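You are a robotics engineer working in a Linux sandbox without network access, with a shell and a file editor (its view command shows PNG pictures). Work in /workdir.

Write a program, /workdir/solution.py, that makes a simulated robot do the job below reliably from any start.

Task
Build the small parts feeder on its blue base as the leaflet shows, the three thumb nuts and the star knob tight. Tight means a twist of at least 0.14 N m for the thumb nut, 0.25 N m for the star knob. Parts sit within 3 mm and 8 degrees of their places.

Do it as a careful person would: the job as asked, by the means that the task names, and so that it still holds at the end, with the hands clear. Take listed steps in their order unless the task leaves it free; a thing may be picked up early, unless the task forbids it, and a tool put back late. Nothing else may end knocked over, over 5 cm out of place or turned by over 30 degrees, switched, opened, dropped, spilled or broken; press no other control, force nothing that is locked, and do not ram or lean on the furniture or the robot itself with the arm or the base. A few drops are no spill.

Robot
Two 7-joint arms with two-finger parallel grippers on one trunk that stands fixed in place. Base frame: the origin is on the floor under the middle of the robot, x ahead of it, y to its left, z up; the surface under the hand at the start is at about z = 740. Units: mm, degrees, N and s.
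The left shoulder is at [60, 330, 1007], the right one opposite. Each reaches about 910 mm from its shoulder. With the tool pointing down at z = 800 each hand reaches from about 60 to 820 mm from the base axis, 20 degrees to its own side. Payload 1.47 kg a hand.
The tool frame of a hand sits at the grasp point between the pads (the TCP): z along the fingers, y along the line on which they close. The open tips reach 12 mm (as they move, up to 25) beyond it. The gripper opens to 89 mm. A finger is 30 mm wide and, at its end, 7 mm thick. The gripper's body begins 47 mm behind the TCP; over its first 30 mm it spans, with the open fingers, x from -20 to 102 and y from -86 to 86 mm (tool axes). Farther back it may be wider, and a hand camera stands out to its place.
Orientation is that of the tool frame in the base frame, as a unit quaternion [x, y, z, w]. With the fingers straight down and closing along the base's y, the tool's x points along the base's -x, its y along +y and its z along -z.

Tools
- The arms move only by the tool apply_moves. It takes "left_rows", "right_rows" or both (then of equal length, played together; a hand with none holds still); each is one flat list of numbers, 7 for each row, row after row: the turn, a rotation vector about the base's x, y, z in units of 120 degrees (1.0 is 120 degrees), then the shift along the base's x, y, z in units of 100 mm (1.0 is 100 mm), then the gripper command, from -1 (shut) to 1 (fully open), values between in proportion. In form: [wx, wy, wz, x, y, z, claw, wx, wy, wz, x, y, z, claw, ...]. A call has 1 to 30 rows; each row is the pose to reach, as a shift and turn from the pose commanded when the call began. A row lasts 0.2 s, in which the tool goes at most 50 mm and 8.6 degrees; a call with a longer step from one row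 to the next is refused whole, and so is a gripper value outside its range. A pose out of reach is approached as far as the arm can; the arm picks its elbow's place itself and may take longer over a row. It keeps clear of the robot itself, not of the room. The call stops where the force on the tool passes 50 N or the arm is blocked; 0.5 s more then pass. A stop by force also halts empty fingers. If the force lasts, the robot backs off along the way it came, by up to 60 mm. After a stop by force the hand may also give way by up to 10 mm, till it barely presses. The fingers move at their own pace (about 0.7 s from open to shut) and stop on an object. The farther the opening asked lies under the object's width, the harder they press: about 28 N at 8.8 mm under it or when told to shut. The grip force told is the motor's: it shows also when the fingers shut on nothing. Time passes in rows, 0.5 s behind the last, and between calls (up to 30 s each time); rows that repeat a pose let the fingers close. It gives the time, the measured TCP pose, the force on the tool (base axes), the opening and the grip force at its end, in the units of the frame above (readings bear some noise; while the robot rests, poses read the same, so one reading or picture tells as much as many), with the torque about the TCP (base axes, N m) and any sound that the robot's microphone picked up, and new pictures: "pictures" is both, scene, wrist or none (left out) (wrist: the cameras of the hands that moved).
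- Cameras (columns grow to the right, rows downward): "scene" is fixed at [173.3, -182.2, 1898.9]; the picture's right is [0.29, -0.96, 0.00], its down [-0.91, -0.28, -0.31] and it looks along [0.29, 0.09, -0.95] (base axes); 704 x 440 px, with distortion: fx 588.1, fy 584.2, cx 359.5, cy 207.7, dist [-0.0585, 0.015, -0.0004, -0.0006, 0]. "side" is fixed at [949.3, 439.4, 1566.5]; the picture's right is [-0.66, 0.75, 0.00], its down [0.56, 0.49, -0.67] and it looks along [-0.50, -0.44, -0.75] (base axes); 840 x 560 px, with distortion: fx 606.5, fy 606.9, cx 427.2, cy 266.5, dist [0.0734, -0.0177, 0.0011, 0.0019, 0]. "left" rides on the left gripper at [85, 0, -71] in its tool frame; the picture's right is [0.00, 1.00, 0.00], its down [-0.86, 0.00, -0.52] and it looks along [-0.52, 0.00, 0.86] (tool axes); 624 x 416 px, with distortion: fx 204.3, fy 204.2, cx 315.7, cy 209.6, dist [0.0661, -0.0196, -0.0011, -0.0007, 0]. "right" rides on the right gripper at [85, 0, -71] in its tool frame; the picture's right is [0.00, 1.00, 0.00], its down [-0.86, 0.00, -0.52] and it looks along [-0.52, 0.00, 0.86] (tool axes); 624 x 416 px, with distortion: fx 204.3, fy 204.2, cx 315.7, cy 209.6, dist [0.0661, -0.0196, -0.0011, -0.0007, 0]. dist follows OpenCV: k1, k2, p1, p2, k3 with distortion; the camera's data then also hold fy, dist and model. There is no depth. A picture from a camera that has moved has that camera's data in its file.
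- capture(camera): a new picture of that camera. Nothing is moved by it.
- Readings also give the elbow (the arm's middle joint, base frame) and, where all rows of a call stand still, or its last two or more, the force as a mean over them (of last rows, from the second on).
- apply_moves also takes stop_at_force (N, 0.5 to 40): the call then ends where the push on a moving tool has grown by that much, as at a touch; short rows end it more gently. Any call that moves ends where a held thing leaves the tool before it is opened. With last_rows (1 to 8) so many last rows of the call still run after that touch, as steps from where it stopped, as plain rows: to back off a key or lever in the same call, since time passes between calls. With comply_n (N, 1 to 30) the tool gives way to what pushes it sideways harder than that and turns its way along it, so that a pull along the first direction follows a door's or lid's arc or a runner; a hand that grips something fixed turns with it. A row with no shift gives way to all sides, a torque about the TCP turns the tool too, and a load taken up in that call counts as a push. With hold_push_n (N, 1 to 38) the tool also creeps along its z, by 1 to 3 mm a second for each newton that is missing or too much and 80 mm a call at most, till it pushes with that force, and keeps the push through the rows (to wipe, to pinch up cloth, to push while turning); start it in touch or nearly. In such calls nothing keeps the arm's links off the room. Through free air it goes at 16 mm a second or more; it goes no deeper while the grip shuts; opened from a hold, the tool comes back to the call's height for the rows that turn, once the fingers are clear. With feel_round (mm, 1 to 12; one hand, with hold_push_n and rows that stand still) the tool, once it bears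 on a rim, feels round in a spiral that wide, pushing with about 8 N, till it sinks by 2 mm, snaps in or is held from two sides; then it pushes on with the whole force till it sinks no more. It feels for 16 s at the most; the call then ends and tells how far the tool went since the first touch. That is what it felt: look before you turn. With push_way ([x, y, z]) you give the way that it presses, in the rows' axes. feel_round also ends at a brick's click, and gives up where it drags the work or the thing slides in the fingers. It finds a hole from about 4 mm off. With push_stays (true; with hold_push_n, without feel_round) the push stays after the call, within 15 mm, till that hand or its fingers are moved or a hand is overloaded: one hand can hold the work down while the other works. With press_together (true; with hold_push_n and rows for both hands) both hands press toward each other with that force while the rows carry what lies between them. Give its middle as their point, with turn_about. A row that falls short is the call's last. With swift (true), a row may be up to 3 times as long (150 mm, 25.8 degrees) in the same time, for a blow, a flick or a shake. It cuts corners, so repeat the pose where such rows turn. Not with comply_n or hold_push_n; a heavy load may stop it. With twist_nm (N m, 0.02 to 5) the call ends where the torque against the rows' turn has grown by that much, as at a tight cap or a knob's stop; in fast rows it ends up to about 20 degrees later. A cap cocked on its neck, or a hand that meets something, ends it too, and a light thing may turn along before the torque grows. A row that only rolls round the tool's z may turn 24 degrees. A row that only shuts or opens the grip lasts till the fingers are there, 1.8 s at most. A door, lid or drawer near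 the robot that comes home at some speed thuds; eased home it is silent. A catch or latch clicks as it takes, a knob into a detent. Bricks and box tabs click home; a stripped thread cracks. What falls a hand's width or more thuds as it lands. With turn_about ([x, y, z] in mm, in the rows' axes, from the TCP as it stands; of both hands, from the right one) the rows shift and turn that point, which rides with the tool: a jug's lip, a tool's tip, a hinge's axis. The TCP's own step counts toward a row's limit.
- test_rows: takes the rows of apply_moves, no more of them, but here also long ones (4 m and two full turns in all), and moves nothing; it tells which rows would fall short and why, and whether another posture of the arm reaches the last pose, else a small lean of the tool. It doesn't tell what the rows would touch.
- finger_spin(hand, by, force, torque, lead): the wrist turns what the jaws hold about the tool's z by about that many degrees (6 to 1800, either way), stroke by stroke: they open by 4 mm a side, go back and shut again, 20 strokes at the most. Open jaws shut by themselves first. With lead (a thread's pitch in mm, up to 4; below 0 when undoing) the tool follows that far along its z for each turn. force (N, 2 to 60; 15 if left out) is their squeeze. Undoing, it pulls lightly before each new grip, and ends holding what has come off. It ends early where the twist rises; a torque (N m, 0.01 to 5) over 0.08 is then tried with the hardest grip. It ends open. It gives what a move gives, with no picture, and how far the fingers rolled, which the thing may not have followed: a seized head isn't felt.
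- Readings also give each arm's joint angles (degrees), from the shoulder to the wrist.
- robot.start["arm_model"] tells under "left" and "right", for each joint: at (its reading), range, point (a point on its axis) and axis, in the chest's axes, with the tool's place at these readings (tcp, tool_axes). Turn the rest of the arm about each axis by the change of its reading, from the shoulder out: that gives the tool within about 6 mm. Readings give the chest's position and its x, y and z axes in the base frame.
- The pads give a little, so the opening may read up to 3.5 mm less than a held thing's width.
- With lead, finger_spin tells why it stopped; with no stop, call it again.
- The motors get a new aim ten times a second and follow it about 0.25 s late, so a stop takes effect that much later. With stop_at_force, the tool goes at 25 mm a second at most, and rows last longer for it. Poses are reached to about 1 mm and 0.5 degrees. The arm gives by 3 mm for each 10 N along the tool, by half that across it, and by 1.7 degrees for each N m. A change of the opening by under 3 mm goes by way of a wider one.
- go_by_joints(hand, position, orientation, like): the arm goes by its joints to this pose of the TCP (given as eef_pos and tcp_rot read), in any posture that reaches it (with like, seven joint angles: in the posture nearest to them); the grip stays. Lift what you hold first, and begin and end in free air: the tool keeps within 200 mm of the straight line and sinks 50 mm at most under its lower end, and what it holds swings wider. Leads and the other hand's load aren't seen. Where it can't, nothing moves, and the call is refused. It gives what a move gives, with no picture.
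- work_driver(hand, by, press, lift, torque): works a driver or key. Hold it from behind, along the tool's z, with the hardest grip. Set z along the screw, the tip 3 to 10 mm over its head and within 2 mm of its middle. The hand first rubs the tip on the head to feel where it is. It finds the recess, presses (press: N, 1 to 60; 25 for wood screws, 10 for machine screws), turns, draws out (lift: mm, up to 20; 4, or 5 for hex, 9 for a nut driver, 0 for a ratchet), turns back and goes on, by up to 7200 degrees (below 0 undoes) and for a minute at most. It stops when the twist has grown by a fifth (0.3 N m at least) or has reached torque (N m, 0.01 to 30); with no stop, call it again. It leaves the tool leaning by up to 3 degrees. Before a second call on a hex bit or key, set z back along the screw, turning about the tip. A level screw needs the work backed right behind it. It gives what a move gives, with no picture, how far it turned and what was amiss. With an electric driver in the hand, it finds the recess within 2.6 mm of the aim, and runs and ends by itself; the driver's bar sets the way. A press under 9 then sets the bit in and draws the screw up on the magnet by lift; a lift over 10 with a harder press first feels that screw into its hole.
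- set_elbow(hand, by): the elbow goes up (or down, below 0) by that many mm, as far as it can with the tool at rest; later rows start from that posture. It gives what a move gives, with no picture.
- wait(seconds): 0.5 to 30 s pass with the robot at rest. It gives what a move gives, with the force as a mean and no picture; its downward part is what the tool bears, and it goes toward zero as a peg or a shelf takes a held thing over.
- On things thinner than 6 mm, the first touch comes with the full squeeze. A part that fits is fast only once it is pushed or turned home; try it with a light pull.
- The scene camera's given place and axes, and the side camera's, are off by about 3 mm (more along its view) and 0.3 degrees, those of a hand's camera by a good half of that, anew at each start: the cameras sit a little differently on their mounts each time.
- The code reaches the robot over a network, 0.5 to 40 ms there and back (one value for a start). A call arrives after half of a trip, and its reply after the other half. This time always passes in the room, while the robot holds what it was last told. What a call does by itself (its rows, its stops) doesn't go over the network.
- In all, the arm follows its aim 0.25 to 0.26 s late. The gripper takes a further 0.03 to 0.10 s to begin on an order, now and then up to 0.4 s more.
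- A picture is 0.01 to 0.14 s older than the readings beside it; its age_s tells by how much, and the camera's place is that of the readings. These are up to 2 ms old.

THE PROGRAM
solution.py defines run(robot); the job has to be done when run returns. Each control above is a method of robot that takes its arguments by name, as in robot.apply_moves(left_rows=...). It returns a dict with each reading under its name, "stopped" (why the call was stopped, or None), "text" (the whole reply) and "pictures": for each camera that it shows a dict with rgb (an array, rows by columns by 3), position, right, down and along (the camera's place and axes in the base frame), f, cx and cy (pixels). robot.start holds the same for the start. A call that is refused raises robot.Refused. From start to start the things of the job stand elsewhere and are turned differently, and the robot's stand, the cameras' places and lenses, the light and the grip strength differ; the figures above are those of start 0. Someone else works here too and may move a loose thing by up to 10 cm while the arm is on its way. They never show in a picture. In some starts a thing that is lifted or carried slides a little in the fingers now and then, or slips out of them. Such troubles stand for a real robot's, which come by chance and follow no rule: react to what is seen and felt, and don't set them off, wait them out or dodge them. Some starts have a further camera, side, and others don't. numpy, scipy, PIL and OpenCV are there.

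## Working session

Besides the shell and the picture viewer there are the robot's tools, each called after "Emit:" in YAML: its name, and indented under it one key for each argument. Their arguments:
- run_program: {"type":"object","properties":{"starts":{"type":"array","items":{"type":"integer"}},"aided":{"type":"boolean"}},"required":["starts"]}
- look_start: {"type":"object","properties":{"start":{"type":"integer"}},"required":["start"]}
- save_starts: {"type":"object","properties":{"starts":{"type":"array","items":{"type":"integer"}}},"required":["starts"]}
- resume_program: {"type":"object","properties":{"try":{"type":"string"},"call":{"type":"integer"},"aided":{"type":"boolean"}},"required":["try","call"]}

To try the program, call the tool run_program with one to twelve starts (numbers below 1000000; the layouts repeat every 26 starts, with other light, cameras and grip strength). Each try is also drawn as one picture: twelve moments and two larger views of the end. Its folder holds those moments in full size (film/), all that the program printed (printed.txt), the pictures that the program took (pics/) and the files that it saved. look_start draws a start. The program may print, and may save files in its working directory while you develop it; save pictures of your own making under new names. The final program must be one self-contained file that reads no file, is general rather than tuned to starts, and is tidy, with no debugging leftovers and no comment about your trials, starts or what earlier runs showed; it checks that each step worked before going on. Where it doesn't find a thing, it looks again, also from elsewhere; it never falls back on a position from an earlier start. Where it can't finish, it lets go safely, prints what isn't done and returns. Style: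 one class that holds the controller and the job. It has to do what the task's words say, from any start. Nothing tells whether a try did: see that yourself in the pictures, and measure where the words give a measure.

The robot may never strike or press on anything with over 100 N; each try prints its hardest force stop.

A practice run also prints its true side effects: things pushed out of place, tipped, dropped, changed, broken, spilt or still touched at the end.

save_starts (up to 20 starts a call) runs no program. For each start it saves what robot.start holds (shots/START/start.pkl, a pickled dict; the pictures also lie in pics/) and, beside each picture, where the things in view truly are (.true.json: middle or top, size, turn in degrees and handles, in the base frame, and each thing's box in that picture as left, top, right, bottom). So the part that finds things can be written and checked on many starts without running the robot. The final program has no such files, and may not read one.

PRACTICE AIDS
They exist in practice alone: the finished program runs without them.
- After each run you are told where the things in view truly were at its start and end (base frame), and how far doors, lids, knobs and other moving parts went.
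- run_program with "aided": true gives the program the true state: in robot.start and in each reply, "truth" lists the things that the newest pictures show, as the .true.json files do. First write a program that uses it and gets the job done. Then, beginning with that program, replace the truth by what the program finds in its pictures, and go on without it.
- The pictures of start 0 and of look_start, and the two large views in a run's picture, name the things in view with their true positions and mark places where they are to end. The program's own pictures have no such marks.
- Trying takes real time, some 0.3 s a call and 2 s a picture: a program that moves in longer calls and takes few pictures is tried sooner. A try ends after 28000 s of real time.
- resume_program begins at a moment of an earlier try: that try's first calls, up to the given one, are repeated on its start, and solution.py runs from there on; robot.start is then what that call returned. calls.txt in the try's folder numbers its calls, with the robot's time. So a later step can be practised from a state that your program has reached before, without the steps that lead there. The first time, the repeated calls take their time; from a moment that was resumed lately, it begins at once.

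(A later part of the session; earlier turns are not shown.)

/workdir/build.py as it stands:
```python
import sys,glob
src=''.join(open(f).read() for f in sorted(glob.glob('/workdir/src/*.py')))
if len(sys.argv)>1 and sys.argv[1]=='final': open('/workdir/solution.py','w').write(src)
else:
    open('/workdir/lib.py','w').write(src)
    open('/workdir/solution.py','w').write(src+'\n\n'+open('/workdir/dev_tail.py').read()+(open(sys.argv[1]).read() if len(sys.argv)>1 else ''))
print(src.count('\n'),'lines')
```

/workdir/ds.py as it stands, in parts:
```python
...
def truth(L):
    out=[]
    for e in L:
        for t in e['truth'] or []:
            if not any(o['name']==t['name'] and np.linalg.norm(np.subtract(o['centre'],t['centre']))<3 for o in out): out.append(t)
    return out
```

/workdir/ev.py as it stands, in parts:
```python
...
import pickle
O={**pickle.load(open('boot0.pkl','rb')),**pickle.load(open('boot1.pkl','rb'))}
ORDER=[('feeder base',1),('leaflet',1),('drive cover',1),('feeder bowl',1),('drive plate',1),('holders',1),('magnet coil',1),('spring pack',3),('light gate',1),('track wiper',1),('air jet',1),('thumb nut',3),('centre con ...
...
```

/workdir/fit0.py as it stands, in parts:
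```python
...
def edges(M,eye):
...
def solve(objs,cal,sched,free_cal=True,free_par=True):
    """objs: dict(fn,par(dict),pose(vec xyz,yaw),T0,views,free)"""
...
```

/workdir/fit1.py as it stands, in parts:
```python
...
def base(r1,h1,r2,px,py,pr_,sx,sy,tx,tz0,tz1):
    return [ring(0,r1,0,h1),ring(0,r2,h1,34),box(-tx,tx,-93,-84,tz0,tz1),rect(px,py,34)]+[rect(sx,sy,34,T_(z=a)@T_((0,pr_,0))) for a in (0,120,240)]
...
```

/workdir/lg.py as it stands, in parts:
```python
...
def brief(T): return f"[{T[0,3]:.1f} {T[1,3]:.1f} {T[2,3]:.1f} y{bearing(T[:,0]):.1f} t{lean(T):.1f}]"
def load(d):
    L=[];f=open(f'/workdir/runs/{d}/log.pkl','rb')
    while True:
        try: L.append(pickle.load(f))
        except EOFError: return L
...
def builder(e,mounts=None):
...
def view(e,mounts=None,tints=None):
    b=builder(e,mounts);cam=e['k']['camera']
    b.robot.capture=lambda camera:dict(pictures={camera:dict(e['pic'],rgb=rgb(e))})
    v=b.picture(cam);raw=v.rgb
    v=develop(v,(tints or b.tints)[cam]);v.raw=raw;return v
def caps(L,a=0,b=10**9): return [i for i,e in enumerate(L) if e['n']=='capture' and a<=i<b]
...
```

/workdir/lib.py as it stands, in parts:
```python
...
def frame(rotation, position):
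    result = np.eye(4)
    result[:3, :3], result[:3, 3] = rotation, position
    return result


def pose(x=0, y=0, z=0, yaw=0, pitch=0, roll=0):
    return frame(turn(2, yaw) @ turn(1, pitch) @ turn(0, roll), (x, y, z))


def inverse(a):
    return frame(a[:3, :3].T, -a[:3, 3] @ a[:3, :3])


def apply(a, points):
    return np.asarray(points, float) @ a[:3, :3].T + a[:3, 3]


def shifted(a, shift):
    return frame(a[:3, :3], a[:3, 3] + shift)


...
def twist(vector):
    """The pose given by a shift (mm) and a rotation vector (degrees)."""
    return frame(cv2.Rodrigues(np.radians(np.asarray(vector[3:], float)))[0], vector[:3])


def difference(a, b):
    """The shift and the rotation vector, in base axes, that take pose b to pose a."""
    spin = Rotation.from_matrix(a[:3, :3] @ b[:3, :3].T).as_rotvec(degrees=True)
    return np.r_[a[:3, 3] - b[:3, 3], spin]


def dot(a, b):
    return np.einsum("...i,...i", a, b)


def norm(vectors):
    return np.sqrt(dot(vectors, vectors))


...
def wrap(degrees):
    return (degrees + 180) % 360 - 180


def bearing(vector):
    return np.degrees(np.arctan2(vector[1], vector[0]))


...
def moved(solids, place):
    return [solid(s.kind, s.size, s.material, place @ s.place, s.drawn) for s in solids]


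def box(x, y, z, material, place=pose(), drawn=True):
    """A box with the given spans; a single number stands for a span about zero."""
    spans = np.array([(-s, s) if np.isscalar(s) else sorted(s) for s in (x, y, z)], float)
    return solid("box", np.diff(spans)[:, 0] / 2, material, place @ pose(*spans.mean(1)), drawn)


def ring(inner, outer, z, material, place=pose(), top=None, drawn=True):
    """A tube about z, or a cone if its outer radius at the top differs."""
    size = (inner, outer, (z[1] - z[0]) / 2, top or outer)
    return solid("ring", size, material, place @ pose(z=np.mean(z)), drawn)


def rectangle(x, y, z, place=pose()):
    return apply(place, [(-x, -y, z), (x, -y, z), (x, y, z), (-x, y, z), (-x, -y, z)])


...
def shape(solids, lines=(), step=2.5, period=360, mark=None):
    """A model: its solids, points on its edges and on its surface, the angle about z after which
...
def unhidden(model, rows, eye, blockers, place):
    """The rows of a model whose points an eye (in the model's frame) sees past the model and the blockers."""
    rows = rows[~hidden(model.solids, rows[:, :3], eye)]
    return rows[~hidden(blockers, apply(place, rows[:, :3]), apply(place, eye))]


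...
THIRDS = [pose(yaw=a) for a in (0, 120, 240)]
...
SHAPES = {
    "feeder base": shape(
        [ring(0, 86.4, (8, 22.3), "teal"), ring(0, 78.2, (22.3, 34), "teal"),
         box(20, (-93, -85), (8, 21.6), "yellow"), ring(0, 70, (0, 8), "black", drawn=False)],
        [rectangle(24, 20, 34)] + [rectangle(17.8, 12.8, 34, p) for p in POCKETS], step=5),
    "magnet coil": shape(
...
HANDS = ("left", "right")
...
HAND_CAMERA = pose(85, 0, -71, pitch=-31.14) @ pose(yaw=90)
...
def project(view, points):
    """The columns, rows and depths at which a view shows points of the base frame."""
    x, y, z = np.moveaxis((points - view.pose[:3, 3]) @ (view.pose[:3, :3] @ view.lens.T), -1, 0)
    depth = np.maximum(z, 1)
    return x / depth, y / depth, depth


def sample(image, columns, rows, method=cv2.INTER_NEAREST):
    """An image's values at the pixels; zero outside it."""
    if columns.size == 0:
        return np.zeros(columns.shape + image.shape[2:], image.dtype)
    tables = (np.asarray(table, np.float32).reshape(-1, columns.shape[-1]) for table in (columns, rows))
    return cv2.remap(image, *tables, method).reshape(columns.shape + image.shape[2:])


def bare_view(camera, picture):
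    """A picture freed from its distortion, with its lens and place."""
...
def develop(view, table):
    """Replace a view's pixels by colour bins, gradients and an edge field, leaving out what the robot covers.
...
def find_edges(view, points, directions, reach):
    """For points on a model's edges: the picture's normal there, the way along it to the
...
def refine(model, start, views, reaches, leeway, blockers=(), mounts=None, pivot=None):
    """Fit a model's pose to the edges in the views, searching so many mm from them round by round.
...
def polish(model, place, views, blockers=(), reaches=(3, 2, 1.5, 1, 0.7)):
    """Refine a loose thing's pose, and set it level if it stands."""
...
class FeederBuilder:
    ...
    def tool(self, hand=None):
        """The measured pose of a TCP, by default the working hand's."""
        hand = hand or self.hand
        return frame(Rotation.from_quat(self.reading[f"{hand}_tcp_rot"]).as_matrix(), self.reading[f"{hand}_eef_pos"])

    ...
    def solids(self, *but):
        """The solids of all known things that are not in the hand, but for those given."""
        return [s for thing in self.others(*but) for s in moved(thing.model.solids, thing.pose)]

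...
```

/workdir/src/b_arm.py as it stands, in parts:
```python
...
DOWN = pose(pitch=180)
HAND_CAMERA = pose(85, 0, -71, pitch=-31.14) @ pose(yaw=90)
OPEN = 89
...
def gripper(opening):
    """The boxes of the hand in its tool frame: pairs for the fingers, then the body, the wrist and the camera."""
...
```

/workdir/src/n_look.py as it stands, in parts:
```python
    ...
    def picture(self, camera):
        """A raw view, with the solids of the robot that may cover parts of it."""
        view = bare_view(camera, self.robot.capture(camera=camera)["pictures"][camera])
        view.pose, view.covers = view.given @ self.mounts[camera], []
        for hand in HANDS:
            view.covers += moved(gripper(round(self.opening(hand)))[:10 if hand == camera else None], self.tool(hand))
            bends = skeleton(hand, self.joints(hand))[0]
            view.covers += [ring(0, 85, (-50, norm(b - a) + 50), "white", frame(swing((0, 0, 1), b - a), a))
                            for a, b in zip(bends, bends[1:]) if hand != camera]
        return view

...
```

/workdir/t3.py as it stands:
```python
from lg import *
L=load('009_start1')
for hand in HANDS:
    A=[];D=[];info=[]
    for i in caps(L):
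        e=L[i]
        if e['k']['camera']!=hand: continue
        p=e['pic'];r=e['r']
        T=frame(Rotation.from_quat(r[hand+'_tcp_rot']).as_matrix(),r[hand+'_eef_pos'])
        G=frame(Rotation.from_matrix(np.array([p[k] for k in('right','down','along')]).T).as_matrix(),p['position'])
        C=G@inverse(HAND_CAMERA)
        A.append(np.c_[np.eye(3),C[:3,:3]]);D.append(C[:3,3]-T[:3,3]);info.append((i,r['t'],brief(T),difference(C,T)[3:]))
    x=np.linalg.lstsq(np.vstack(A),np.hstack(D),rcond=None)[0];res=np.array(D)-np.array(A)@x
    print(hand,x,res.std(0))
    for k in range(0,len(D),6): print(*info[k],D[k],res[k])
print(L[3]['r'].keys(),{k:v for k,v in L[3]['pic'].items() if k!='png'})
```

```bash
cd /workdir; export OMP_NUM_THREADS=1 OPENBLAS_NUM_THREADS=1; sed -i "s/r=e\['r'\]/r=e['state']['reading']/" t3.py; python3 t3.py
```

```text
left [ 0.95  0.09 -0.19  0.09  0.02  0.53] [0.15 0.17 0.15]
10 15.9 [340.0 399.7 945.1 y0.1 t179.8] [ 0.03 -0.06 -0.  ] [ 0.93  0.02 -0.71] [-0.11 -0.06  0.01]
59 84.3 [394.6 399.9 944.7 y0.2 t179.8] [0.07 0.01 0.04] [ 1.17 -0.02 -0.73] [ 0.13 -0.09 -0.  ]
80 134.2 [392.4 108.3 835.0 y-68.2 t179.8] [ 0.04 -0.04 -0.02] [ 1.2   0.3  -0.51] [0.24 0.3  0.21]
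112 184.4 [501.4 -111.5 871.9 y-93.6 t180.0] [ 0.03 -0.01  0.  ] [ 1.1   0.17 -0.66] [0.18 0.16 0.06]
133 215.4 [425.6 61.7 867.3 y-43.5 t179.9] [-0.04 -0.02  0.11] [ 0.93  0.13 -0.63] [-0.07  0.11  0.1 ]
167 265.2 [430.1 -142.3 870.2 y174.4 t160.2] [ 0.07 -0.    0.04] [ 0.79  0.04 -0.74] [-0.2   0.06 -0.02]
195 301.2 [306.8 -35.0 827.1 y-49.2 t179.5] [-0.02 -0.09 -0.  ] [ 0.82  0.01 -1.07] [-0.17 -0.01 -0.34]
222 334.9 [553.7 -204.4 828.9 y-3.3 t160.2] [ 0.01 -0.04 -0.01] [ 1.18 -0.01 -0.75] [ 0.03  0.06 -0.08]
248 362.7 [524.5 -118.6 883.1 y-32.4 t179.7] [-0.02  0.01  0.04] [ 0.87  0.3  -0.73] [-0.14  0.27 -0.01]
278 406.8 [409.0 258.9 840.0 y-93.7 t179.9] [ 0.04 -0.09  0.08] [ 0.83  0.18 -0.7 ] [-0.1   0.17  0.02]
311 439.8 [490.2 -160.6 892.6 y177.0 t179.7] [ 0.05 -0.08 -0.03] [ 0.9   0.2  -0.74] [ 0.03  0.07 -0.02]
334 486.7 [369.7 205.1 779.5 y-121.7 t179.8] [ 0.02 -0.06  0.02] [ 0.85  0.11 -0.69] [-0.04  0.08  0.03]
365 515.2 [436.5 -152.3 880.1 y-33.0 t179.7] [0.03 0.02 0.01] [ 1.16 -0.25 -0.68] [ 0.15 -0.28  0.05]
509 1211.1 [751.6 202.5 854.3 y39.5 t179.8] [-0.01 -0.05 -0.01] [ 1.08  0.38 -0.76] [ 0.04  0.25 -0.03]
544 1253.0 [492.8 -78.7 854.2 y-3.0 t180.0] [ 0.04 -0.01 -0.02] [ 1.23  0.   -0.61] [ 0.19 -0.06  0.12]
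726 1487.8 [594.8 130.1 945.0 y0.0 t158.1] [ 0.03 -0.07 -0.01] [ 1.43  0.06 -0.54] [ 0.2  -0.01  0.11]
772 1543.2 [355.1 440.0 945.3 y0.0 t179.8] [0.01 0.   0.01] [ 1.08 -0.1  -0.84] [ 0.04 -0.17 -0.11]
right [-0.61 -0.19 -1.06  0.07  0.01  0.54] [0.15 0.14 0.18]
3 8.5 [340.0 -400.3 945.0 y0.0 t179.7] [-0.01 -0.11 -0.02] [-0.74 -0.2  -1.83] [-0.21 -0.01 -0.23]
46 72.3 [395.0 -399.8 944.7 y0.1 t179.6] [ 0.13 -0.06  0.03] [-0.54  0.02 -1.73] [-0.01  0.21 -0.13]
398 807.8 [527.5 -346.2 814.7 y-136.8 t139.9] [ 0.03 -0.04  0.04] [-0.57 -0.11 -1.41] [-0.25  0.17  0.1 ]
434 1105.1 [506.4 -212.2 878.3 y-16.4 t178.8] [ 0.06 -0.08 -0.04] [-0.53 -0.1  -1.6 ] [-0.    0.11 -0.01]
459 1137.3 [346.9 -422.5 777.7 y171.7 t179.9] [-0.    0.01 -0.03] [-0.55 -0.27 -1.34] [ 0.12 -0.1   0.26]
487 1183.2 [525.0 -119.2 874.9 y-36.0 t178.7] [ 0.   -0.05  0.06] [-0.62 -0.21 -1.65] [-0.07  0.01 -0.06]
569 1285.6 [404.4 -421.7 829.9 y19.8 t159.9] [0.08 0.06 0.01] [-0.07 -0.44 -1.68] [ 0.31 -0.19 -0.14]
606 1322.9 [470.0 -227.4 1022.2 y111.8 t179.9] [ 0.1  -0.06 -0.03] [-0.74 -0.05 -1.11] [-0.11  0.06  0.48]
626 1350.9 [586.3 41.3 814.0 y129.8 t179.7] [-0.03 -0.1  -0.05] [-0.77  0.1  -1.65] [-0.12  0.22 -0.06]
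664 1397.5 [570.2 -197.2 921.4 y66.2 t179.9] [ 0.02 -0.09  0.04] [-0.48 -0.04 -2.04] [ 0.09  0.09 -0.44]
690 1442.0 [344.1 -303.4 788.4 y176.8 t179.4] [ 0.09 -0.04 -0.03] [-0.68 -0.19 -1.32] [ 0.   -0.02  0.27]
713 1474.6 [595.0 -130.2 995.4 y-0.1 t157.9] [ 0.02  0.05 -0.05] [-0.34 -0.1  -1.66] [-0.01  0.09 -0.14]
747 1517.4 [655.0 -340.5 944.9 y0.2 t158.3] [ 0.03 -0.12 -0.02] [-0.16 -0.04 -1.58] [ 0.17  0.15 -0.06]
794 1562.2 [354.8 -170.0 945.0 y0.1 t179.8] [ 0.03 -0.06 -0.06] [-0.23 -0.13 -1.79] [ 0.3   0.07 -0.19]
818 1596.1 [470.8 -360.5 799.4 y40.0 t180.0] [ 0.06 -0.06 -0.01] [-0.56  0.17 -1.63] [-0.01  0.31 -0.04]
dict_keys(['stopped', 'text', 'taken', 'truth']) {'position': array([ 424.4, -400.8, 1014. ]), 'right': array([-0., -1., -0.]), 'down': array([-0.85, -0.  ,  0.52]), 'along': array([-0.52,  0.  , -0.85]), 'f': 204.3, 'cx': 315.7, 'cy': 209.6, 'fy': 204.2, 'dist': array([ 0.07, -0.02, -0.  , -0.  ,  0.  ]), 'model': 'radial', 'age_s': 0.025}
```

```bash
cd /workdir; export OMP_NUM_THREADS=1 OPENBLAS_NUM_THREADS=1; python3 - <<'EOF'
s=open('src/n_look.py').read()
s=s.replace("""        view.pose, view.covers = view.given @ self.mounts[camera], []
""","""        if camera in HANDS:
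            view.given = shifted(view.given, self.tool(camera)[:3, 3] - (view.given @ inverse(HAND_CAMERA))[:3, 3])
        view.pose, view.covers = view.given @ self.mounts[camera], []
""")
open('src/n_look.py','w').write(s)
EOF
python3 build.py; cat > t2.py <<'EOF'
from lg import *
L=load('009_start1')
b=builder(L[74]);base=b.base;tints=b.tints
M={c:np.eye(4) for c in tints}
for hand in HANDS:
    V=[view(L[i],M,tints) for i in caps(L,18,44) if L[i]['k']['camera']==hand]
    P=refine(base.model,base.pose,V,(4,3,2,1.5,1,.7,.7),(20,20,.1,.3,.3,20),mounts=M)
    print(hand,brief(P),difference(M[hand],np.eye(4)))
    for v in V:
        Q=refine(base.model,P,[v],(1.5,1,.7),(3,3,.01,.01,.01,3));print('   ',difference(Q,P),brief(v.pose))
pickle.dump(M,open('v/M9.pkl','wb'))
for i,n in ((81,'magnet coil'),(131,'spring pack'),(184,'spring pack'),(235,'spring pack'),(285,'drive plate'),(338,'thumb nut'),(513,'drive cover'),(399,'thumb nut'),(460,'thumb nut'),(570,'feeder bowl'),(624,'centre cone'),(681,'clamp washer')):
    ids=caps(L,0,i)[-3:];V=[view(L[k],M,tints) for k in ids];bb=builder(L[caps(L,i)[0]])
    t=min([t for t in bb.things if t.name==n],key=lambda t:sum(norm(t.pose[:3,3]-v.pose[:3,3]) for v in V))
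    P=polish(t.model,t.pose,V,bb.solids(t));c=apply(P,t.model.centre)
    x=min([x for x in L[ids[-1]]['r']['truth'] if x['name'].endswith(n)],key=lambda x:norm(c-x['centre']))
    print(n,V[0].camera,brief(P),c-x['centre'],'single',*[difference(refine(t.model,P,[v],(1.5,1,.7),(3,3,.01,.01,.01,3),bb.solids(t)),P)[:2] for v in V])
EOF
python3 t2.py
```

```text
1625 lines
left [488.2 -160.8 740.0 y87.7 t0.3] [-1.05  0.43 -1.12 -0.05  0.09  0.02]
    [ 0.07 -0.16 -0.   -0.    0.   -0.17] [371.3 -165.3 969.6 y91.3 t148.9]
    [-0.19 -0.1   0.    0.   -0.    0.09] [448.9 -298.9 965.3 y177.3 t143.2]
    [-0.05  0.3   0.    0.   -0.    0.03] [626.4 -138.1 957.3 y-94.9 t143.4]
    [ 0.12 -0.01 -0.   -0.    0.   -0.2 ] [505.8 -59.1 944.3 y-8.8 t148.8]
right [488.3 -160.8 740.0 y87.3 t0.2] [-0.75 -0.73 -4.9  -0.2  -0.07 -0.  ]
    [-0.08  0.19  0.    0.   -0.    0.15] [452.0 -277.9 972.2 y161.5 t148.7]
    [-0.47  0.22  0.   -0.   -0.   -0.07] [626.2 -220.9 912.8 y-113.9 t133.6]
    [-0.13 -0.15  0.   -0.    0.   -0.24] [557.6 -5.5 934.0 y-23.5 t133.7]
    [-0.03  0.02  0.    0.   -0.    0.  ] [396.3 -111.2 946.5 y61.2 t148.4]
magnet coil left [475.4 150.5 741.2 y131.7 t0.3] [0.48 0.34 1.23] single [0.18 0.02] [-0.59 -0.07] [-0.15  0.05]
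spring pack left [429.6 57.6 739.6 y136.5 t0.0] [-0.4   0.62  0.09] single [-0.26  0.03] [ 0.69 -0.14] [-0.13 -0.52]
spring pack left [309.4 -39.7 748.0 y130.8 t0.0] [0.39 0.32 0.49] single [-0.49  0.15] [ 0.42 -0.21] [-0.31 -0.59]
spring pack left [518.2 -34.1 739.7 y31.8 t0.1] [1.21 0.79 0.24] single [-0.06  0.34] [-0.28 -0.6 ] [-0.18 -0.02]
drive plate left [411.7 305.4 740.8 y15.7 t0.3] [ 0.55 -0.73  1.28] single [-0.38  0.23] [ 0.31 -0.12] [-0.21  0.02]
thumb nut left [382.9 131.2 740.8 y138.8 t0.0] [0.86 0.15 1.19] single [0.15 0.27] [-0.09 -0.31] [-0.43  0.27]
drive cover left [676.5 270.9 740.8 y10.2 t0.2] [ 0.52 -0.18  0.66] single [0.29 0.34] [-0.15 -0.08] [-0.02 -0.06]
thumb nut right [509.1 -404.5 740.6 y73.8 t0.0] [ 0.04 -0.46  0.96] single [0.35 0.35] [-0.08 -0.26] [-0.19  0.34]
thumb nut right [297.6 -364.9 741.2 y80.3 t0.0] [-0.43  0.09  1.5 ] single [ 0.18 -0.12] [-0.24 -0.12] [0.06 0.21]
feeder bowl right [464.4 -531.2 740.4 y-3.1 t0.2] [0.54 0.21 0.39] single [0.68 0.19] [-0.24  0.11] [ 0.14 -0.27]
centre cone right [588.0 42.3 741.1 y-80.4 t0.1] [0.08 0.36 1.1 ] single [-0.1  -0.04] [ 0.16 -0.01] [-0.43  0.22]
clamp washer right [341.7 -304.9 756.8 y-3.3 t0.1] [-0.3   0.13  0.31] single [ 0.32 -0.25] [-0.2  -0.03] [0.   0.26]
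```

```bash
cd /workdir; export OMP_NUM_THREADS=1 OPENBLAS_NUM_THREADS=1; cat > t4.py <<'EOF'
from lg import *
L=load(sys.argv[1])
for a,z in zip(sys.argv[2::2],sys.argv[3::2]):
    for i in range(int(a),int(z)):
        e=L[i];k=e['k'];r=e['r']
        if e['n']=='capture': print(i,'cap');continue
        h=k.get('hand') or ('left' if 'left_rows' in k else 'right')
        T=frame(Rotation.from_quat(r[h+'_tcp_rot']).as_matrix(),r[h+'_eef_pos'])
        if e['n']=='go_by_joints': aim=frame(Rotation.from_quat(k['orientation']).as_matrix(),k['position']);d='J'
        elif e['n']=='apply_moves':
            rows=np.reshape(k[h+'_rows'],(-1,7));s=rows[-1]
            if 'aim' not in globals(): aim=T
            aim=frame(twist(np.r_[0,0,0,s[:3]*120])[:3,:3]@aim[:3,:3],aim[:3,3]+s[3:6]*100);d=f'{len(rows)}r {s[3:6]*100} {s[:3]*120} c{(s[6]+1)*44.5:.0f}'
        else: d=e['n'];aim=T
        print(i,f"{r['t']:.1f}",d,{a:v for a,v in k.items() if a in('stop_at_force','hold_push_n','feel_round','comply_n','twist_nm')} or '',T[:3,3],'err',difference(T,aim),'F',r[h+'_wrist_force'],'o',r[h+'_opening'],'STOP' if r['stopped'] else '')
        if r['stopped'] or 'hold_push_n' in k: aim=T
    print()
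EOF
python3 t4.py 009_start1 143 156 246 259 301 314 412 425
```

```text
143 226.9 J  [ 435.7 -152.1  883.7] err [ 0.04 -0.01 -0.07 -0.01 -0.1  -0.13] F [0.5, 0.3, -1.5] o 21.9 
144 227.6 1r [0. 0. 0.] [0. 0. 0.] c0  [ 435.4 -152.   883.8] err [-0.26  0.09  0.03 -0.09 -0.02  0.03] F [-0.5, 0.6, -1.9] o 21.9 
145 cap
146 228.7 2r [  0.   0. -26.] [0. 0. 0.] c0  [ 435.5 -152.7  857.4] err [-0.16 -0.61 -0.37 -0.09 -0.02  0.03] F [0.2, -0.5, -1.2] o 21.9 
147 229.5 1r [0.13 0.49 0.3 ] [ 0.07  0.02 -0.03] c0  [ 435.8 -151.2  858. ] err [ 0.01  0.4  -0.07 -0.16 -0.04  0.06] F [0.7, 0.4, -1.3] o 21.9 
148 230.2 1r [-0.11 -0.71 -0.18] [ 0.07  0.02 -0.03] c0  [ 435.7 -152.4  857.4] err [ 0.02 -0.09 -0.49 -0.23 -0.06  0.08] F [-0.3, -1.0, -1.7] o 21.9 
149 230.9 1r [-0.03  0.25  0.3 ] [ 0.07  0.02 -0.03] c0  [ 435.8 -152.3  858.1] err [ 0.16 -0.24 -0.09 -0.31 -0.07  0.11] F [-0.3, -0.7, -1.7] o 21.9 
150 231.6 1r [-0.11  0.17 -0.26] [ 0.07  0.02 -0.03] c0  [ 435.7 -151.3  858.4] err [ 0.17  0.59  0.48  0.19 -0.02  0.05] F [0.6, -0.1, -1.2] o 21.9 
151 232.3 1r [-0.03 -0.63 -0.5 ] [-0.38 -0.04  0.04] c0  [ 435.9 -152.1  857.8] err [ 0.4   0.42  0.38  0.09 -0.14  0.09] F [0.1, -0.6, -2.5] o 21.9 
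152 233.1 1r [0. 0. 0.] [0. 0. 0.] c0  [ 435.9 -152.1  857.4] err [ 0.4   0.42 -0.02  0.09 -0.14  0.09] F [0.3, -0.3, -1.5] o 21.9 
153 cap
154 235.0 10r [  0.   0. -18.] [0. 0. 0.] c0 {'stop_at_force': 5} [ 435.5 -151.8  850.9] err [-0.    0.72 11.48  0.09  0.02  0.09] F [-0.4, 0.0, -1.8] o 21.9 STOP
155 252.5 3r [0. 0. 0.] [0. 0. 0.] c0 {'hold_push_n': 10, 'feel_round': 3} [ 433.5 -149.1  842.5] err [-2.    2.7  -8.4  -0.99 -0.79 -0.32] F [0.9, -3.0, 7.2] o 21.9 

246 361.9 J  [ 524.4 -118.9  882.9] err [ 0.38 -0.59 -0.5   0.04 -0.07  0.08] F [-0.3, -0.1, -1.8] o 21.8 
247 362.7 1r [0. 0. 0.] [0. 0. 0.] c0  [ 524.5 -118.6  883.1] err [ 0.48 -0.29 -0.3   0.04 -0.07  0.19] F [-0.1, 0.2, -1.8] o 21.8 
248 cap
249 363.8 2r [  0.   0. -26.] [0. 0. 0.] c0  [ 523.3 -117.4  857.4] err [-0.72  0.91 -0.    0.04 -0.07  0.19] F [0.3, 1.3, -1.4] o 21.8 
250 364.5 1r [ 0.58 -0.73  0.  ] [-0.03  0.06 -0.15] c0  [ 524.5 -118.4  857. ] err [-0.1   0.64 -0.41  0.07 -0.13 -0.14] F [0.7, -0.4, -1.7] o 21.8 
251 365.2 1r [-0.38  0.07  0.32] [-0.03  0.06  0.23] c0  [ 524.3 -118.5  857.9] err [ 0.08  0.46  0.17 -0.   -0.15  0.11] F [0.3, -0.5, -1.3] o 21.8 
252 365.9 1r [-0.22  0.15 -0.4 ] [ 0.05  0.03 -0.15] c0  [ 524.3 -118.5  857.8] err [ 0.3   0.31  0.47 -0.06 -0.19  0.26] F [-0.5, 0.6, -1.7] o 21.8 
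253 366.7 1r [-0.22  0.15 -0.32] [ 0.05  0.03 -0.15] c0  [ 524.3 -118.3  857.2] err [ 0.52  0.36  0.19 -0.11 -0.22 -0.06] F [0.5, 0.8, -1.9] o 21.8 
254 367.4 1r [-0.22 -0.01  0.16] [0.06 0.03 0.23] c0  [ 523.1 -118.1  857.4] err [-0.46  0.56  0.22 -0.17 -0.25 -0.29] F [0.1, -0.1, -1.0] o 21.8 
255 368.1 1r [0. 0. 0.] [0. 0. 0.] c0  [ 523.1 -118.1  857.3] err [-0.46  0.56  0.12 -0.17 -0.25 -0.29] F [1.1, 0.4, -1.8] o 21.8 
256 cap
257 370.0 10r [  0.   0. -18.] [0. 0. 0.] c0 {'stop_at_force': 5} [ 523.6 -118.4  853.1] err [ 0.04  0.26 13.92 -0.02 -0.17 -0.29] F [-0.9, 0.2, 0.1] o 21.8 STOP
258 385.9 3r [0. 0. 0.] [0. 0. 0.] c0 {'hold_push_n': 10, 'feel_round': 3} [ 525.7 -119.8  845.3] err [ 2.1  -1.4  -7.8  -0.58  0.05  0.  ] F [1.0, -0.2, 0.4] o 21.8 STOP

301 433.6 J  [ 490.3 -161.7  918. ] err [ 0.17 -0.5  -0.41  0.21 -0.13 -0.19] F [-0.4, 0.0, -4.5] o 42.0 
302 434.4 1r [0. 0. 0.] [0. 0. 0.] c0  [ 489.9 -161.8  918.2] err [-0.23 -0.6  -0.21  0.1  -0.01  0.15] F [-0.1, -0.6, -4.0] o 42.0 
303 cap
304 435.5 2r [  0.   0. -26.] [0. 0. 0.] c0  [ 491.3 -162.2  893.1] err [ 1.17 -1.    0.69  0.1  -0.13  0.15] F [0.2, -1.0, -3.4] o 42.0 
305 436.2 1r [-0.94  0.8  -0.55] [-0.08  0.1  -0.12] c0  [ 489.6 -160.1  891.8] err [ 0.4   0.29 -0.05  0.18 -0.23  0.27] F [0.3, -0.3, -4.1] o 42.0 
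306 436.9 1r [ 0.42 -0.88  0.49] [-0.08  0.1  -0.12] c0  [ 489.7 -161.4  892. ] err [ 0.08 -0.13 -0.34  0.27  0.24 -0.07] F [-0.1, -0.3, -3.1] o 42.0 
307 437.6 1r [0.34 0.16 0.33] [-0.09 -0.36  0.25] c0  [ 490.1 -161.5  892.7] err [ 0.14 -0.39  0.04 -0.22  0.04  0.15] F [-0.9, 0.0, -4.8] o 42.0 
308 438.4 1r [ 0.02  0.24 -0.23] [ 0.38  0.09 -0.12] c0  [ 490.2 -161.5  892. ] err [ 0.21 -0.64 -0.43 -0.03  0.05  0.27] F [0.1, 0.6, -4.1] o 42.0 
309 439.1 1r [-0.06  0.24  0.33] [-0.08  0.01 -0.12] c0  [ 490.2 -160.5  892.8] err [ 0.27  0.12  0.04  0.05  0.04 -0.07] F [-0.6, -0.3, -5.4] o 42.0 
310 439.8 1r [0. 0. 0.] [0. 0. 0.] c0  [ 490.2 -160.6  892.6] err [ 0.27  0.02 -0.16  0.05  0.04 -0.07] F [-0.4, -0.4, -3.8] o 42.0 
311 cap
312 443.2 13r [  0.    0.  -24.7] [0. 0. 0.] c0 {'stop_at_force': 5} [ 490.4 -161.2  873.1] err [ 0.47 -0.58  5.04 -0.18 -0.07 -0.19] F [-0.5, 0.4, -2.1] o 42.0 STOP
313 460.3 3r [0. 0. 0.] [0. 0. 0.] c0 {'hold_push_n': 10, 'feel_round': 3} [ 489.7 -161.3  872.1] err [-0.7  -0.1  -1.    0.24  0.22  1.6 ] F [1.5, 1.4, 3.1] o 42.0 

412 825.4 J  [ 508.8 -212.6  912.5] err [-0.29 -0.58 -0.05 -0.09 -0.05  0.07] F [0.8, -0.4, -0.1] o 19.3 
413 826.9 1r [0. 0. 0.] [0. 0. 0.] c0  [ 509.  -211.7  912.4] err [-0.09  0.32 -0.15 -0.09 -0.05  0.07] F [0.0, 1.0, -1.0] o 19.3 
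414 cap
415 827.9 2r [  0.   0. -26.] [0. 0. 0.] c0  [ 508.8 -211.7  886.3] err [-0.29  0.32 -0.25 -0.09 -0.05  0.07] F [0.0, 0.3, 0.5] o 19.3 
416 828.6 1r [ 0.23 -0.25  0.2 ] [ 0.07  0.04 -0.05] c0  [ 508.7 -211.8  886.6] err [-0.63  0.47 -0.15 -0.15 -0.09  0.12] F [0.3, -0.2, 0.0] o 19.3 
417 829.4 1r [ 0.31 -0.17 -0.04] [ 0.07  0.04 -0.05] c0  [ 509.9 -211.6  886.5] err [ 0.26  0.85 -0.21 -0.22 -0.12  0.17] F [0.4, 0.4, -0.4] o 19.3 
418 830.1 1r [-0.65 -0.34  0.04] [ 0.07  0.04 -0.05] c0  [ 508.9 -212.4  886.4] err [-0.1   0.38 -0.35 -0.29 -0.16  0.22] F [0.5, -0.5, -0.2] o 19.3 
419 830.8 1r [0.15 0.3  0.12] [ 0.07  0.04 -0.05] c0  [ 509.1 -211.9  887.2] err [-0.05  0.58  0.33  0.13  0.33  0.28] F [0.7, -0.3, 0.0] o 19.3 
420 831.5 1r [-0.01 -0.09 -0.52] [-0.33 -0.39 -0.05] c0  [ 509.  -211.6  885.9] err [-0.15  0.97 -0.45  0.02  0.09 -0.18] F [-0.1, 0.3, -0.5] o 19.3 
421 832.2 1r [0. 0. 0.] [0. 0. 0.] c0  [ 509.1 -211.8  885.9] err [-0.05  0.77 -0.45  0.02  0.09 -0.18] F [0.1, -0.4, -0.1] o 19.3 
422 cap
423 833.4 10r [  0.    0.  -18.3] [0. 0. 0.] c0 {'stop_at_force': 5} [ 509.4 -211.8  885.6] err [ 0.25  0.77 17.55  0.02  0.09 -0.18] F [0.1, 0.5, 0.5] o 19.3 STOP
424 835.2 6r [0. 0. 0.] [0. 0. 0.] c0 {'hold_push_n': 5} [ 509.6 -212.   885.6] err [ 0.2  -0.2   0.   -0.05 -0.16 -0.1 ] F [0.1, -0.2, 3.1] o 19.3 
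```

```bash
cd /workdir; cat > t5.py <<'EOF'
from lg import *
L=load(sys.argv[1]);last={}
for i,e in enumerate(L):
    for x in e['r'].get('truth') or []:
        n=x['name'];c=np.array(x['centre']);s=(*x['centre'],x['yaw'],x['tilt'])
        seen=last.setdefault(n,[])
        if not any(np.abs(np.array(s)-o).max()<2 for o in seen):
            seen.append(np.array(s))
            if i>20 and (len(sys.argv)<3 or any(k in n for k in sys.argv[2:])): print(i,e['n'],n,s)
EOF
python3 t5.py 009_start1 base bowl cover plate; python3 -c "
from lg import *
L=load('009_start1');print(L[3]['r']['truth'][0]);print(L[367]['r']['text']);print(L[528]['r']['text'])"
```

```text
298 apply_moves drive plate (412.0, 305.0, 789.0, 136.0, 0)
299 apply_moves drive plate (412.0, 306.0, 818.0, 136.0, 0)
300 go_by_joints drive plate (412.0, 305.0, 937.0, 136.0, 0)
301 go_by_joints drive plate (489.0, -162.0, 917.0, 88.0, 1)
304 apply_moves drive plate (490.0, -162.0, 892.0, 88.0, 1)
305 apply_moves drive plate (489.0, -160.0, 890.0, 88.0, 1)
312 apply_moves drive plate (489.0, -162.0, 872.0, 88.0, 0)
317 apply_moves drive plate (491.0, -158.0, 869.0, 88.0, 8)
362 apply_moves drive plate (493.0, -157.0, 870.0, 88.0, 11)
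367 finger_spin drive plate (488.0, -160.0, 871.0, 87.0, 1)
368 finger_spin drive plate (489.0, -158.0, 871.0, 87.0, 2)
427 finger_spin drive plate (491.0, -157.0, 871.0, 86.0, 4)
482 apply_moves drive plate (490.0, -156.0, 871.0, 88.0, 3)
485 finger_spin drive plate (487.0, -156.0, 872.0, 88.0, 2)
486 apply_moves drive plate (489.0, -154.0, 872.0, 88.0, 4)
488 apply_moves drive plate (487.0, -158.0, 872.0, 88.0, 1)
495 go_by_joints drive plate (495.0, -149.0, 870.0, 88.0, 7)
525 apply_moves drive cover (675.0, 273.0, 790.0, 130.0, 4)
526 apply_moves drive cover (667.0, 282.0, 805.0, 130.0, 16)
527 go_by_joints drive cover (606.0, 369.0, 784.0, 136.0, 0)
542 apply_moves drive plate (496.0, -146.0, 869.0, 88.0, 9)
579 apply_moves small feeder bowl (466.0, -536.0, 762.0, -4.0, 0)
582 apply_moves small feeder bowl (465.0, -535.0, 772.0, -5.0, 2)
583 apply_moves small feeder bowl (465.0, -536.0, 801.0, -4.0, 2)
584 go_by_joints small feeder bowl (465.0, -536.0, 966.0, -5.0, 2)
585 go_by_joints small feeder bowl (493.0, -159.0, 946.0, 86.0, 2)
588 apply_moves drive plate (499.0, -143.0, 867.0, 88.0, 12)
588 apply_moves small feeder bowl (496.0, -156.0, 924.0, 87.0, 15)
589 apply_moves small feeder bowl (494.0, -159.0, 923.0, 87.0, 15)
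590 apply_moves small feeder bowl (493.0, -160.0, 921.0, 87.0, 17)
591 apply_moves drive plate (500.0, -141.0, 867.0, 89.0, 13)
595 apply_moves drive plate (501.0, -139.0, 866.0, 89.0, 15)
595 apply_moves small feeder bowl (492.0, -160.0, 916.0, 89.0, 23)
597 apply_moves drive plate (502.0, -137.0, 865.0, 89.0, 16)
597 apply_moves small feeder bowl (492.0, -160.0, 914.0, 89.0, 23)
599 apply_moves small feeder bowl (504.0, -194.0, 894.0, 65.0, 29)
600 apply_moves small feeder bowl (500.0, -194.0, 891.0, 61.0, 30)
601 apply_moves small feeder bowl (494.0, -184.0, 903.0, 63.0, 31)
602 go_by_joints small feeder bowl (528.0, -314.0, 780.0, 54.0, 12)
651 apply_moves drive plate (509.0, -127.0, 860.0, 90.0, 24)
655 apply_moves drive plate (510.0, -124.0, 859.0, 91.0, 25)
697 go_by_joints small feeder bowl (544.0, -327.0, 775.0, 62.0, 10)
736 go_by_joints small feeder bowl (608.0, -275.0, 774.0, 110.0, 8)
739 go_by_joints feeder base (470.0, -174.0, 757.0, 60.0, 0)
739 go_by_joints drive plate (495.0, -154.0, 864.0, 62.0, 19)
739 go_by_joints small feeder bowl (538.0, -315.0, 780.0, 143.0, 5)
742 go_by_joints small feeder bowl (543.0, -336.0, 774.0, 140.0, 8)
798 go_by_joints small feeder bowl (540.0, -333.0, 781.0, 138.0, 8)
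801 go_by_joints small feeder bowl (583.0, -338.0, 774.0, 112.0, 8)
804 go_by_joints small feeder bowl (590.0, -343.0, 774.0, 114.0, 8)
805 go_by_joints small feeder bowl (594.0, -345.0, 773.0, 117.0, 8)
{'name': 'feeder base', 'centre': [492.0, -161.0, 757.0], 'size': [172.0, 179.0, 34.0], 'yaw': 87.0, 'tilt': 0, 'foot_top_z': [740.0, 774.0]}
t: 644.6
left_eef_pos: [436.2, -150.3, 876.7]
left_tcp_rot: [0.453, 0.891, -0.007, -0.002]
left_wrist_force: [0.2, 0.4, 0.4]
left_mean force: [0.16, 0.03, 0.03]
left_ft_torque: [-0.03, -0.02, 0.02]
left_opening: 29.3
left_grip_force: 0.1
left_joint angles: [16.7, 41.4, 47.5, 87.1, -31.5, 65.5, -163.8]
left_elbow: [258.3, 232.2, 1203.2]
right_eef_pos: [250.1, -520.1, 1050.5]
right_tcp_rot: [0.924, -0.383, 0.0, 0.002]
right_wrist_force: [-1.1, 0.1, -0.1]
right_mean force: [-0.08, -0.08, 0.11]
right_ft_torque: [0.01, 0.0, -0.01]
right_opening: 88.8
right_grip_force: 0.1
right_joint angles: [-44.2, -41.9, -0.5, 138.7, -0.5, 83.2, 0.6]
right_elbow: [-55.1, -219.4, 1260.0]
chest position: [-0.1, 0.0, 1006.9]
chest axes: [[1.0, 0.0, 0.0], [0.0, 1.0, 0.0], [0.0, 0.0, 1.0]]
fingers rolled: 1090.0
strokes: 7
t: 1235.1
left_eef_pos: [630.3, 332.1, 1061.9]
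left_tcp_rot: [0.939, 0.343, 0.006, 0.006]
left_wrist_force: [-0.1, -0.1, 0.1]
left_ft_torque: [0.03, -0.03, 0.01]
left_opening: 0.2
left_grip_force: 20.9
left_joint angles: [2.8, 18.3, -4.1, 78.2, 1.8, 82.7, 39.0]
left_elbow: [201.5, 327.9, 1268.2]
right_eef_pos: [250.0, -520.2, 1050.5]
right_tcp_rot: [0.924, -0.383, 0.001, 0.0]
right_wrist_force: [0.3, -0.3, -0.2]
right_ft_torque: [0.02, 0.03, 0.02]
right_opening: 88.7
right_grip_force: 0.0
right_joint angles: [-44.4, -41.9, -0.5, 138.6, -0.2, 83.3, 0.3]
right_elbow: [-49.5, -215.7, 1260.6]
left joints allow a turn about the tool's z of: [220.0, -140.0]
chest position: [-0.1, 0.0, 1006.9]
chest axes: [[1.0, 0.0, 0.0], [0.0, 1.0, 0.0], [0.0, 0.0, 1.0]]
```

```bash
cd /workdir; cat vdev.py ds.py; python3 - <<'EOF'
from lg import *
L=load('009_start1')
for x in L[3]['r']['truth']+L[71]['r']['truth']: print(x['name'],x['size'],end='; ')
print()
for i in (94,141,299,355,411,526,583,637): 
    r=L[i]['r'];print(i,r['left_opening'],r['left_grip_force'],r['right_opening'],r['right_grip_force'])
EOF
```

```text
# offline helpers (development only)
import numpy as np, cv2, time, os, sys
for f in ('a_geometry','b_arm','c_camera'):
    exec(open(f'/workdir/src/{f}.py').read())
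if os.path.exists('/workdir/src/d_search.py'): exec(open('/workdir/src/d_search.py').read())
if 'BINS' not in globals():
    BINS=32; COLOUR_SPAN=np.array([(-1.6,-1.6,-2.6),(1.2,1.6,0.9)]); FAINT_EDGE=0.02
import ds, geo
np.set_printoptions(suppress=True,precision=2,linewidth=200)
def robot_solids(st,cam):
    out=[]
    for h in HANDS:
        T=frame(Rotation.from_quat(st[h+'_tcp_rot']).as_matrix(),st[h+'_eef_pos'])
        g=gripper(min(st[h+'_opening'],89))
        if h==cam: g=g[:10]
        out+=[solid(s.kind,s.size,s.material,T@s.place,False) for s in g]
        b=skeleton(h,st[h+'_joint angles'])[0]
        if h!=cam: out+=[ring(0,85,(-50,norm(q-p)+50),'white',frame(swing((0,0,1),q-p),p)) for p,q in zip(b,b[1:])]
    return out
def views_of(s):
    L=ds.load(s);ref={};V=[]
    for e in L:
        v=bare_view(e['cam'],e['pic']);v.tag=e['tag'];v.st=e['st']
        if e['tag']=='survey' or e['cam'] in('scene','side'): ref.setdefault(e['cam'],[]).append(table_colour(v))
        V.append(v)
    ref={k:np.median(r,0) for k,r in ref.items()}
    for v in V: v.covers=robot_solids(v.st,v.camera);k=v.rgb;develop(v,ref[v.camera]);v.rgb=k if v is V[0] else None;v.ref=ref[v.camera]
    return V,ds.truth(L)
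def true_pose(t):
    n={'small feeder bowl':'feeder bowl'}.get(t['name'],t['name']);m=SHAPES[n]
    yaw=t['yaw']+(180 if n in PINS else 0)
    return n,pose(*t['centre'],yaw=yaw)@pose(*-m.centre)
def draw(v,items,ctr,half,n=260):
    c=dict(position=v.pose[:3,3],right=v.pose[:3,0],down=v.pose[:3,1],along=v.pose[:3,2],f=v.lens[0,0],fy=v.lens[1,1],cx=v.lens[0,2],cy=v.lens[1,2],dist=np.zeros(5),rgb=v.rgb)
    w=geo.virt(c,ctr,half,n,up=(1,0.01,0.3));im=np.ascontiguousarray(w['rgb'])
    for m,T in items:
        e=seen_edges(m,apply(inverse(T),v.pose[:3,3]))
        if len(e):
            for u in geo.proj(w,apply(T,e[:,:3])): cv2.circle(im,tuple(np.clip(np.round(u*8),-1e5,1e5).astype(int)),7,(255,0,0),-1,cv2.LINE_AA,3)
    return im
def overlay(v,items,scale=1):
    im=cv2.resize(v.rgb,None,fx=scale,fy=scale,interpolation=cv2.INTER_CUBIC)
    for m,T in items:
        e=seen_edges(m,apply(inverse(T),v.pose[:3,3]))
        for u in (np.transpose(project(v,apply(T,e[:,:3]))[:2])+.5)*scale-.5: cv2.circle(im,tuple(np.clip(np.round(u*8),-1e5,1e5).astype(int)),5,(255,0,0),-1,cv2.LINE_AA,3)
    return im
import pickle,glob,numpy as np
STARTS=[26,27,28,29,31,34,36,37,40,41,42,43,44,45,49,50]
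def load(s): return pickle.load(open(glob.glob(f'runs/00[67]_start{s}/log.pkl')[0],'rb'))
def truth(L):
    out=[]
    for e in L:
        for t in e['truth'] or []:
            if not any(o['name']==t['name'] and np.linalg.norm(np.subtract(o['centre'],t['centre']))<3 for o in out): out.append(t)
    return out
feeder base [172.0, 179.0, 34.0]; magnet coil [44.0, 36.0, 66.0]; spring pack [33.0, 22.0, 89.0]; spring pack [33.0, 22.0, 89.0]; spring pack [33.0, 22.0, 89.0]; drive plate [144.0, 144.0, 75.0]; drive cover [164.0, 164.0, 88.0]; small feeder bowl [217.0, 172.0, 44.0]; centre cone [54.0, 54.0, 18.0]; clamp washer [28.0, 28.0, 3.0]; track wiper [36.0, 18.0, 34.0]; air jet [35.0, 18.0, 34.0]; light gate [43.0, 18.0, 34.0]; thumb nut [19.0, 19.0, 15.0]; thumb nut [19.0, 19.0, 15.0]; thumb nut [19.0, 19.0, 15.0]; feeder base [172.0, 179.0, 34.0]; magnet coil [44.0, 36.0, 66.0]; spring pack [33.0, 22.0, 89.0]; spring pack [33.0, 22.0, 89.0]; spring pack [33.0, 22.0, 89.0]; drive plate [144.0, 144.0, 75.0]; drive cover [164.0, 164.0, 88.0]; small feeder bowl [217.0, 172.0, 44.0]; centre cone [54.0, 54.0, 18.0]; clamp washer [28.0, 28.0, 3.0]; track wiper [36.0, 18.0, 34.0]; air jet [35.0, 18.0, 34.0]; light gate [43.0, 18.0, 34.0]; thumb nut [19.0, 19.0, 15.0]; thumb nut [19.0, 19.0, 15.0]; thumb nut [19.0, 19.0, 15.0]; 
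94 20.0 24.5 88.8 0.0
141 21.9 24.7 88.8 0.2
299 42.0 24.8 88.8 0.1
355 19.2 25.1 88.8 0.1
411 88.9 0.0 19.3 24.7
526 3.9 22.8 88.7 0.1
583 88.7 0.0 4.8 23.9
637 88.7 0.0 53.9 25.1
```

```bash
cd /workdir; export OMP_NUM_THREADS=1 OPENBLAS_NUM_THREADS=1; sed -i 's/HAND_CAMERA = pose(85, 0, -71, pitch=-31.14)/HAND_CAMERA = pose(85.1, 0, -70.5, pitch=-31.14)/' src/b_arm.py; python3 build.py; cat > ba0.py <<'EOF'
# bundle adjustment of the base's dimensions on the survey dataset
from lg import *
import ds
O={**pickle.load(open('boot0.pkl','rb')),**pickle.load(open('boot1.pkl','rb'))}
def mk(p):
    r1,z0,z1,r2,cx,cy,px,py,pr,tx,ty,tz=p
    PK=[t@pose(y=pr) for t in THIRDS]
    return shape([ring(0,r1,(z0,z1),'teal'),ring(0,r2,(z1,34),'teal'),box(tx,(-ty,-85),(8,tz),'yellow'),ring(0,70,(0,z0),'black',drawn=False)],[rectangle(cx,cy,34)]+[rectangle(px,py,34,q) for q in PK],step=5)
names='r1 z0 z1 r2 cx cy px py pr tx ty tz du dv f pol'.split()
p=np.array([86.4,8,22.3,78.2,24,20,17.8,12.8,54.3,20,93,21.6]);g=np.zeros(4)
S=[]
for s in ds.STARTS:
    L=ds.load(s);T=ds.truth(L);t=[x for x in T if x['name']=='feeder base'][0]
    if t['tilt']: continue
    V=[]
    for e in L:
        if e['cam'] in HANDS and e['tag']=='base':
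            v=bare_view(e['cam'],e['pic']);h=e['cam'];st=e['st']
            tool=frame(Rotation.from_quat(st[h+'_tcp_rot']).as_matrix(),st[h+'_eef_pos'])
            v.given=shifted(v.given,tool[:3,3]-(v.given@inverse(HAND_CAMERA))[:3,3]);v.covers=moved(gripper(89)[:10],tool)
            V.append(develop(v,np.array([200,190,160.])));v.fields=v.bins=None
    P=pose(*t['centre'][:2],740,yaw=t['yaw'])@pose(y=3.5);M={h:np.eye(4) for h in HANDS}
    for v in V: v.pose=v.given
    P=refine(SHAPES['feeder base'],P,V,(4,3,2,1.5,1,.7,.7),(20,20,.01,.01,.01,20),mounts=M)
    S.append(Record(V=V,P=P,M=M,s=s,t=t))
for it in range(4):
    m=mk(p);D=np.stack([(mk(p+np.eye(len(p))[k]*1e-4).edges[:,:3]-m.edges[:,:3])/1e-4 for k in range(len(p))],2)
    m.edges=np.c_[m.edges,np.arange(len(m.edges))];n=len(p)+4
    N=np.zeros((n+15*len(S),)*2);b=np.zeros(len(N));N[range(n),range(n)]=[1]*len(p)+[1e-2]*4;rs=[]
    for k,s in enumerate(S):
        o=n+15*k
        for hi,h in enumerate(HANDS):
            idx=o+3+6*hi+np.arange(6);w=1/np.array([1.2,1.2,2,.17,.17,.17])**2*0.3;N[idx,idx]+=w;b[idx]-=w*difference(s.M[h],np.eye(4))
        for v in s.V:
            v.pose=v.given@s.M[v.camera];eye=apply(inverse(s.P),v.pose[:3,3]);E=m.edges;way=eye-E[:,:3]
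            E=unhidden(m,E[np.abs(dot(way,E[:,7:10]))<=np.abs(dot(way,E[:,10:13]))],eye,(),s.P);E=E[norm(E[:,7:10])==0]
            pts=apply(s.P,E[:,:3]);loc=apply(inverse(v.pose),pts);d=loc[:,2:]
            nr,miss,w=find_edges(v,pts,E[:,3:6]@s.P[:3,:3].T,1.0)
            c,r,_=project(v,pts);gx,gy=(sample(im,(c+nr[:,0]*miss)[None],(r+nr[:,1]*miss)[None])[0].sum(1) for im in(v.dx,v.dy))
            G=np.c_[nr,dot(nr,loc[:,:2])/d[:,0]*v.focal/100,np.sign(gx*nr[:,0]+gy*nr[:,1])];miss=miss-G@g
            sl=np.c_[nr,-dot(nr,loc[:,:2])/d[:,0]]*v.focal/d;own=sl@v.pose[:3,:3].T@s.P[:3,:3]
            J=np.c_[np.einsum('ni,nik->nk',own,D[E[:,13].astype(int)]),G,own[:,:2],np.radians(np.cross(E[:,:3],own))[:,2],-np.c_[sl,np.radians(np.cross(loc,sl))]]
            idx=np.r_[np.arange(n),o+np.arange(3),o+3+6*HANDS.index(v.camera)+np.arange(6)]
            w=w/(1+(miss/.5)**2);N[np.ix_(idx,idx)]+=J.T@(J*w[:,None]);b[idx]+=J.T@(miss*w);rs.append((np.sum(w*miss**2),w.sum()))
    x=np.linalg.solve(N,b);p=p+x[:len(p)];g=g+x[len(p):n]
    for k,s in enumerate(S):
        o=n+15*k;s.P=s.P@pose(x[o],x[o+1],yaw=x[o+2])
        for hi,h in enumerate(HANDS): s.M[h]=s.M[h]@twist(x[o+3+6*hi:o+9+6*hi])
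    print(dict(zip(names,np.r_[p,g].round(2).tolist())),'rms',np.sqrt(np.divide(*np.sum(rs,0))))
A=np.array([difference(s.M[h],np.eye(4)) for s in S for h in HANDS]);print(A.mean(0),A.std(0))
E=np.array([[*(apply(s.P,(0,-3.5,17))-s.t['centre'])[:2],wrap(bearing(s.P[:,0])-s.t['yaw'])] for s in S]);print(E.mean(0),E.std(0))
EOF
time python3 ba0.py
```

```text
1625 lines
{'r1': 86.7, 'z0': 8.25, 'z1': 22.87, 'r2': 78.39, 'cx': 23.84, 'cy': 19.86, 'px': 17.67, 'py': 12.61, 'pr': 54.51, 'tx': 19.82, 'ty': 93.34, 'tz': 21.85, 'du': 0.02, 'dv': -0.6, 'f': -0.64, 'pol': -0.05} rms 0.33262586096617
{'r1': 86.95, 'z0': 8.26, 'z1': 23.02, 'r2': 78.59, 'cx': 23.82, 'cy': 19.84, 'px': 17.65, 'py': 12.55, 'pr': 54.68, 'tx': 19.76, 'ty': 93.64, 'tz': 21.81, 'du': -0.0, 'dv': -0.66, 'f': -0.91, 'pol': -0.07} rms 0.3058832398829127
{'r1': 87.12, 'z0': 8.26, 'z1': 23.05, 'r2': 78.75, 'cx': 23.83, 'cy': 19.85, 'px': 17.65, 'py': 12.54, 'pr': 54.81, 'tx': 19.75, 'ty': 93.88, 'tz': 21.65, 'du': -0.03, 'dv': -0.67, 'f': -1.04, 'pol': -0.08} rms 0.30654874909105556
{'r1': 87.35, 'z0': 8.23, 'z1': 23.05, 'r2': 78.95, 'cx': 23.87, 'cy': 19.89, 'px': 17.68, 'py': 12.54, 'pr': 54.96, 'tx': 19.77, 'ty': 94.16, 'tz': 21.54, 'du': -0.05, 'dv': -0.71, 'f': -1.2, 'pol': -0.08} rms 0.3102285774910538
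[ 0.07  0.42 -1.36  0.07  0.05  0.03] [0.72 0.89 1.93 0.12 0.1  0.08]
[-0.15  0.18  0.07] [0.34 0.24 0.21]
real	0m31.958s
user	0m31.144s
sys	0m1.973s
```

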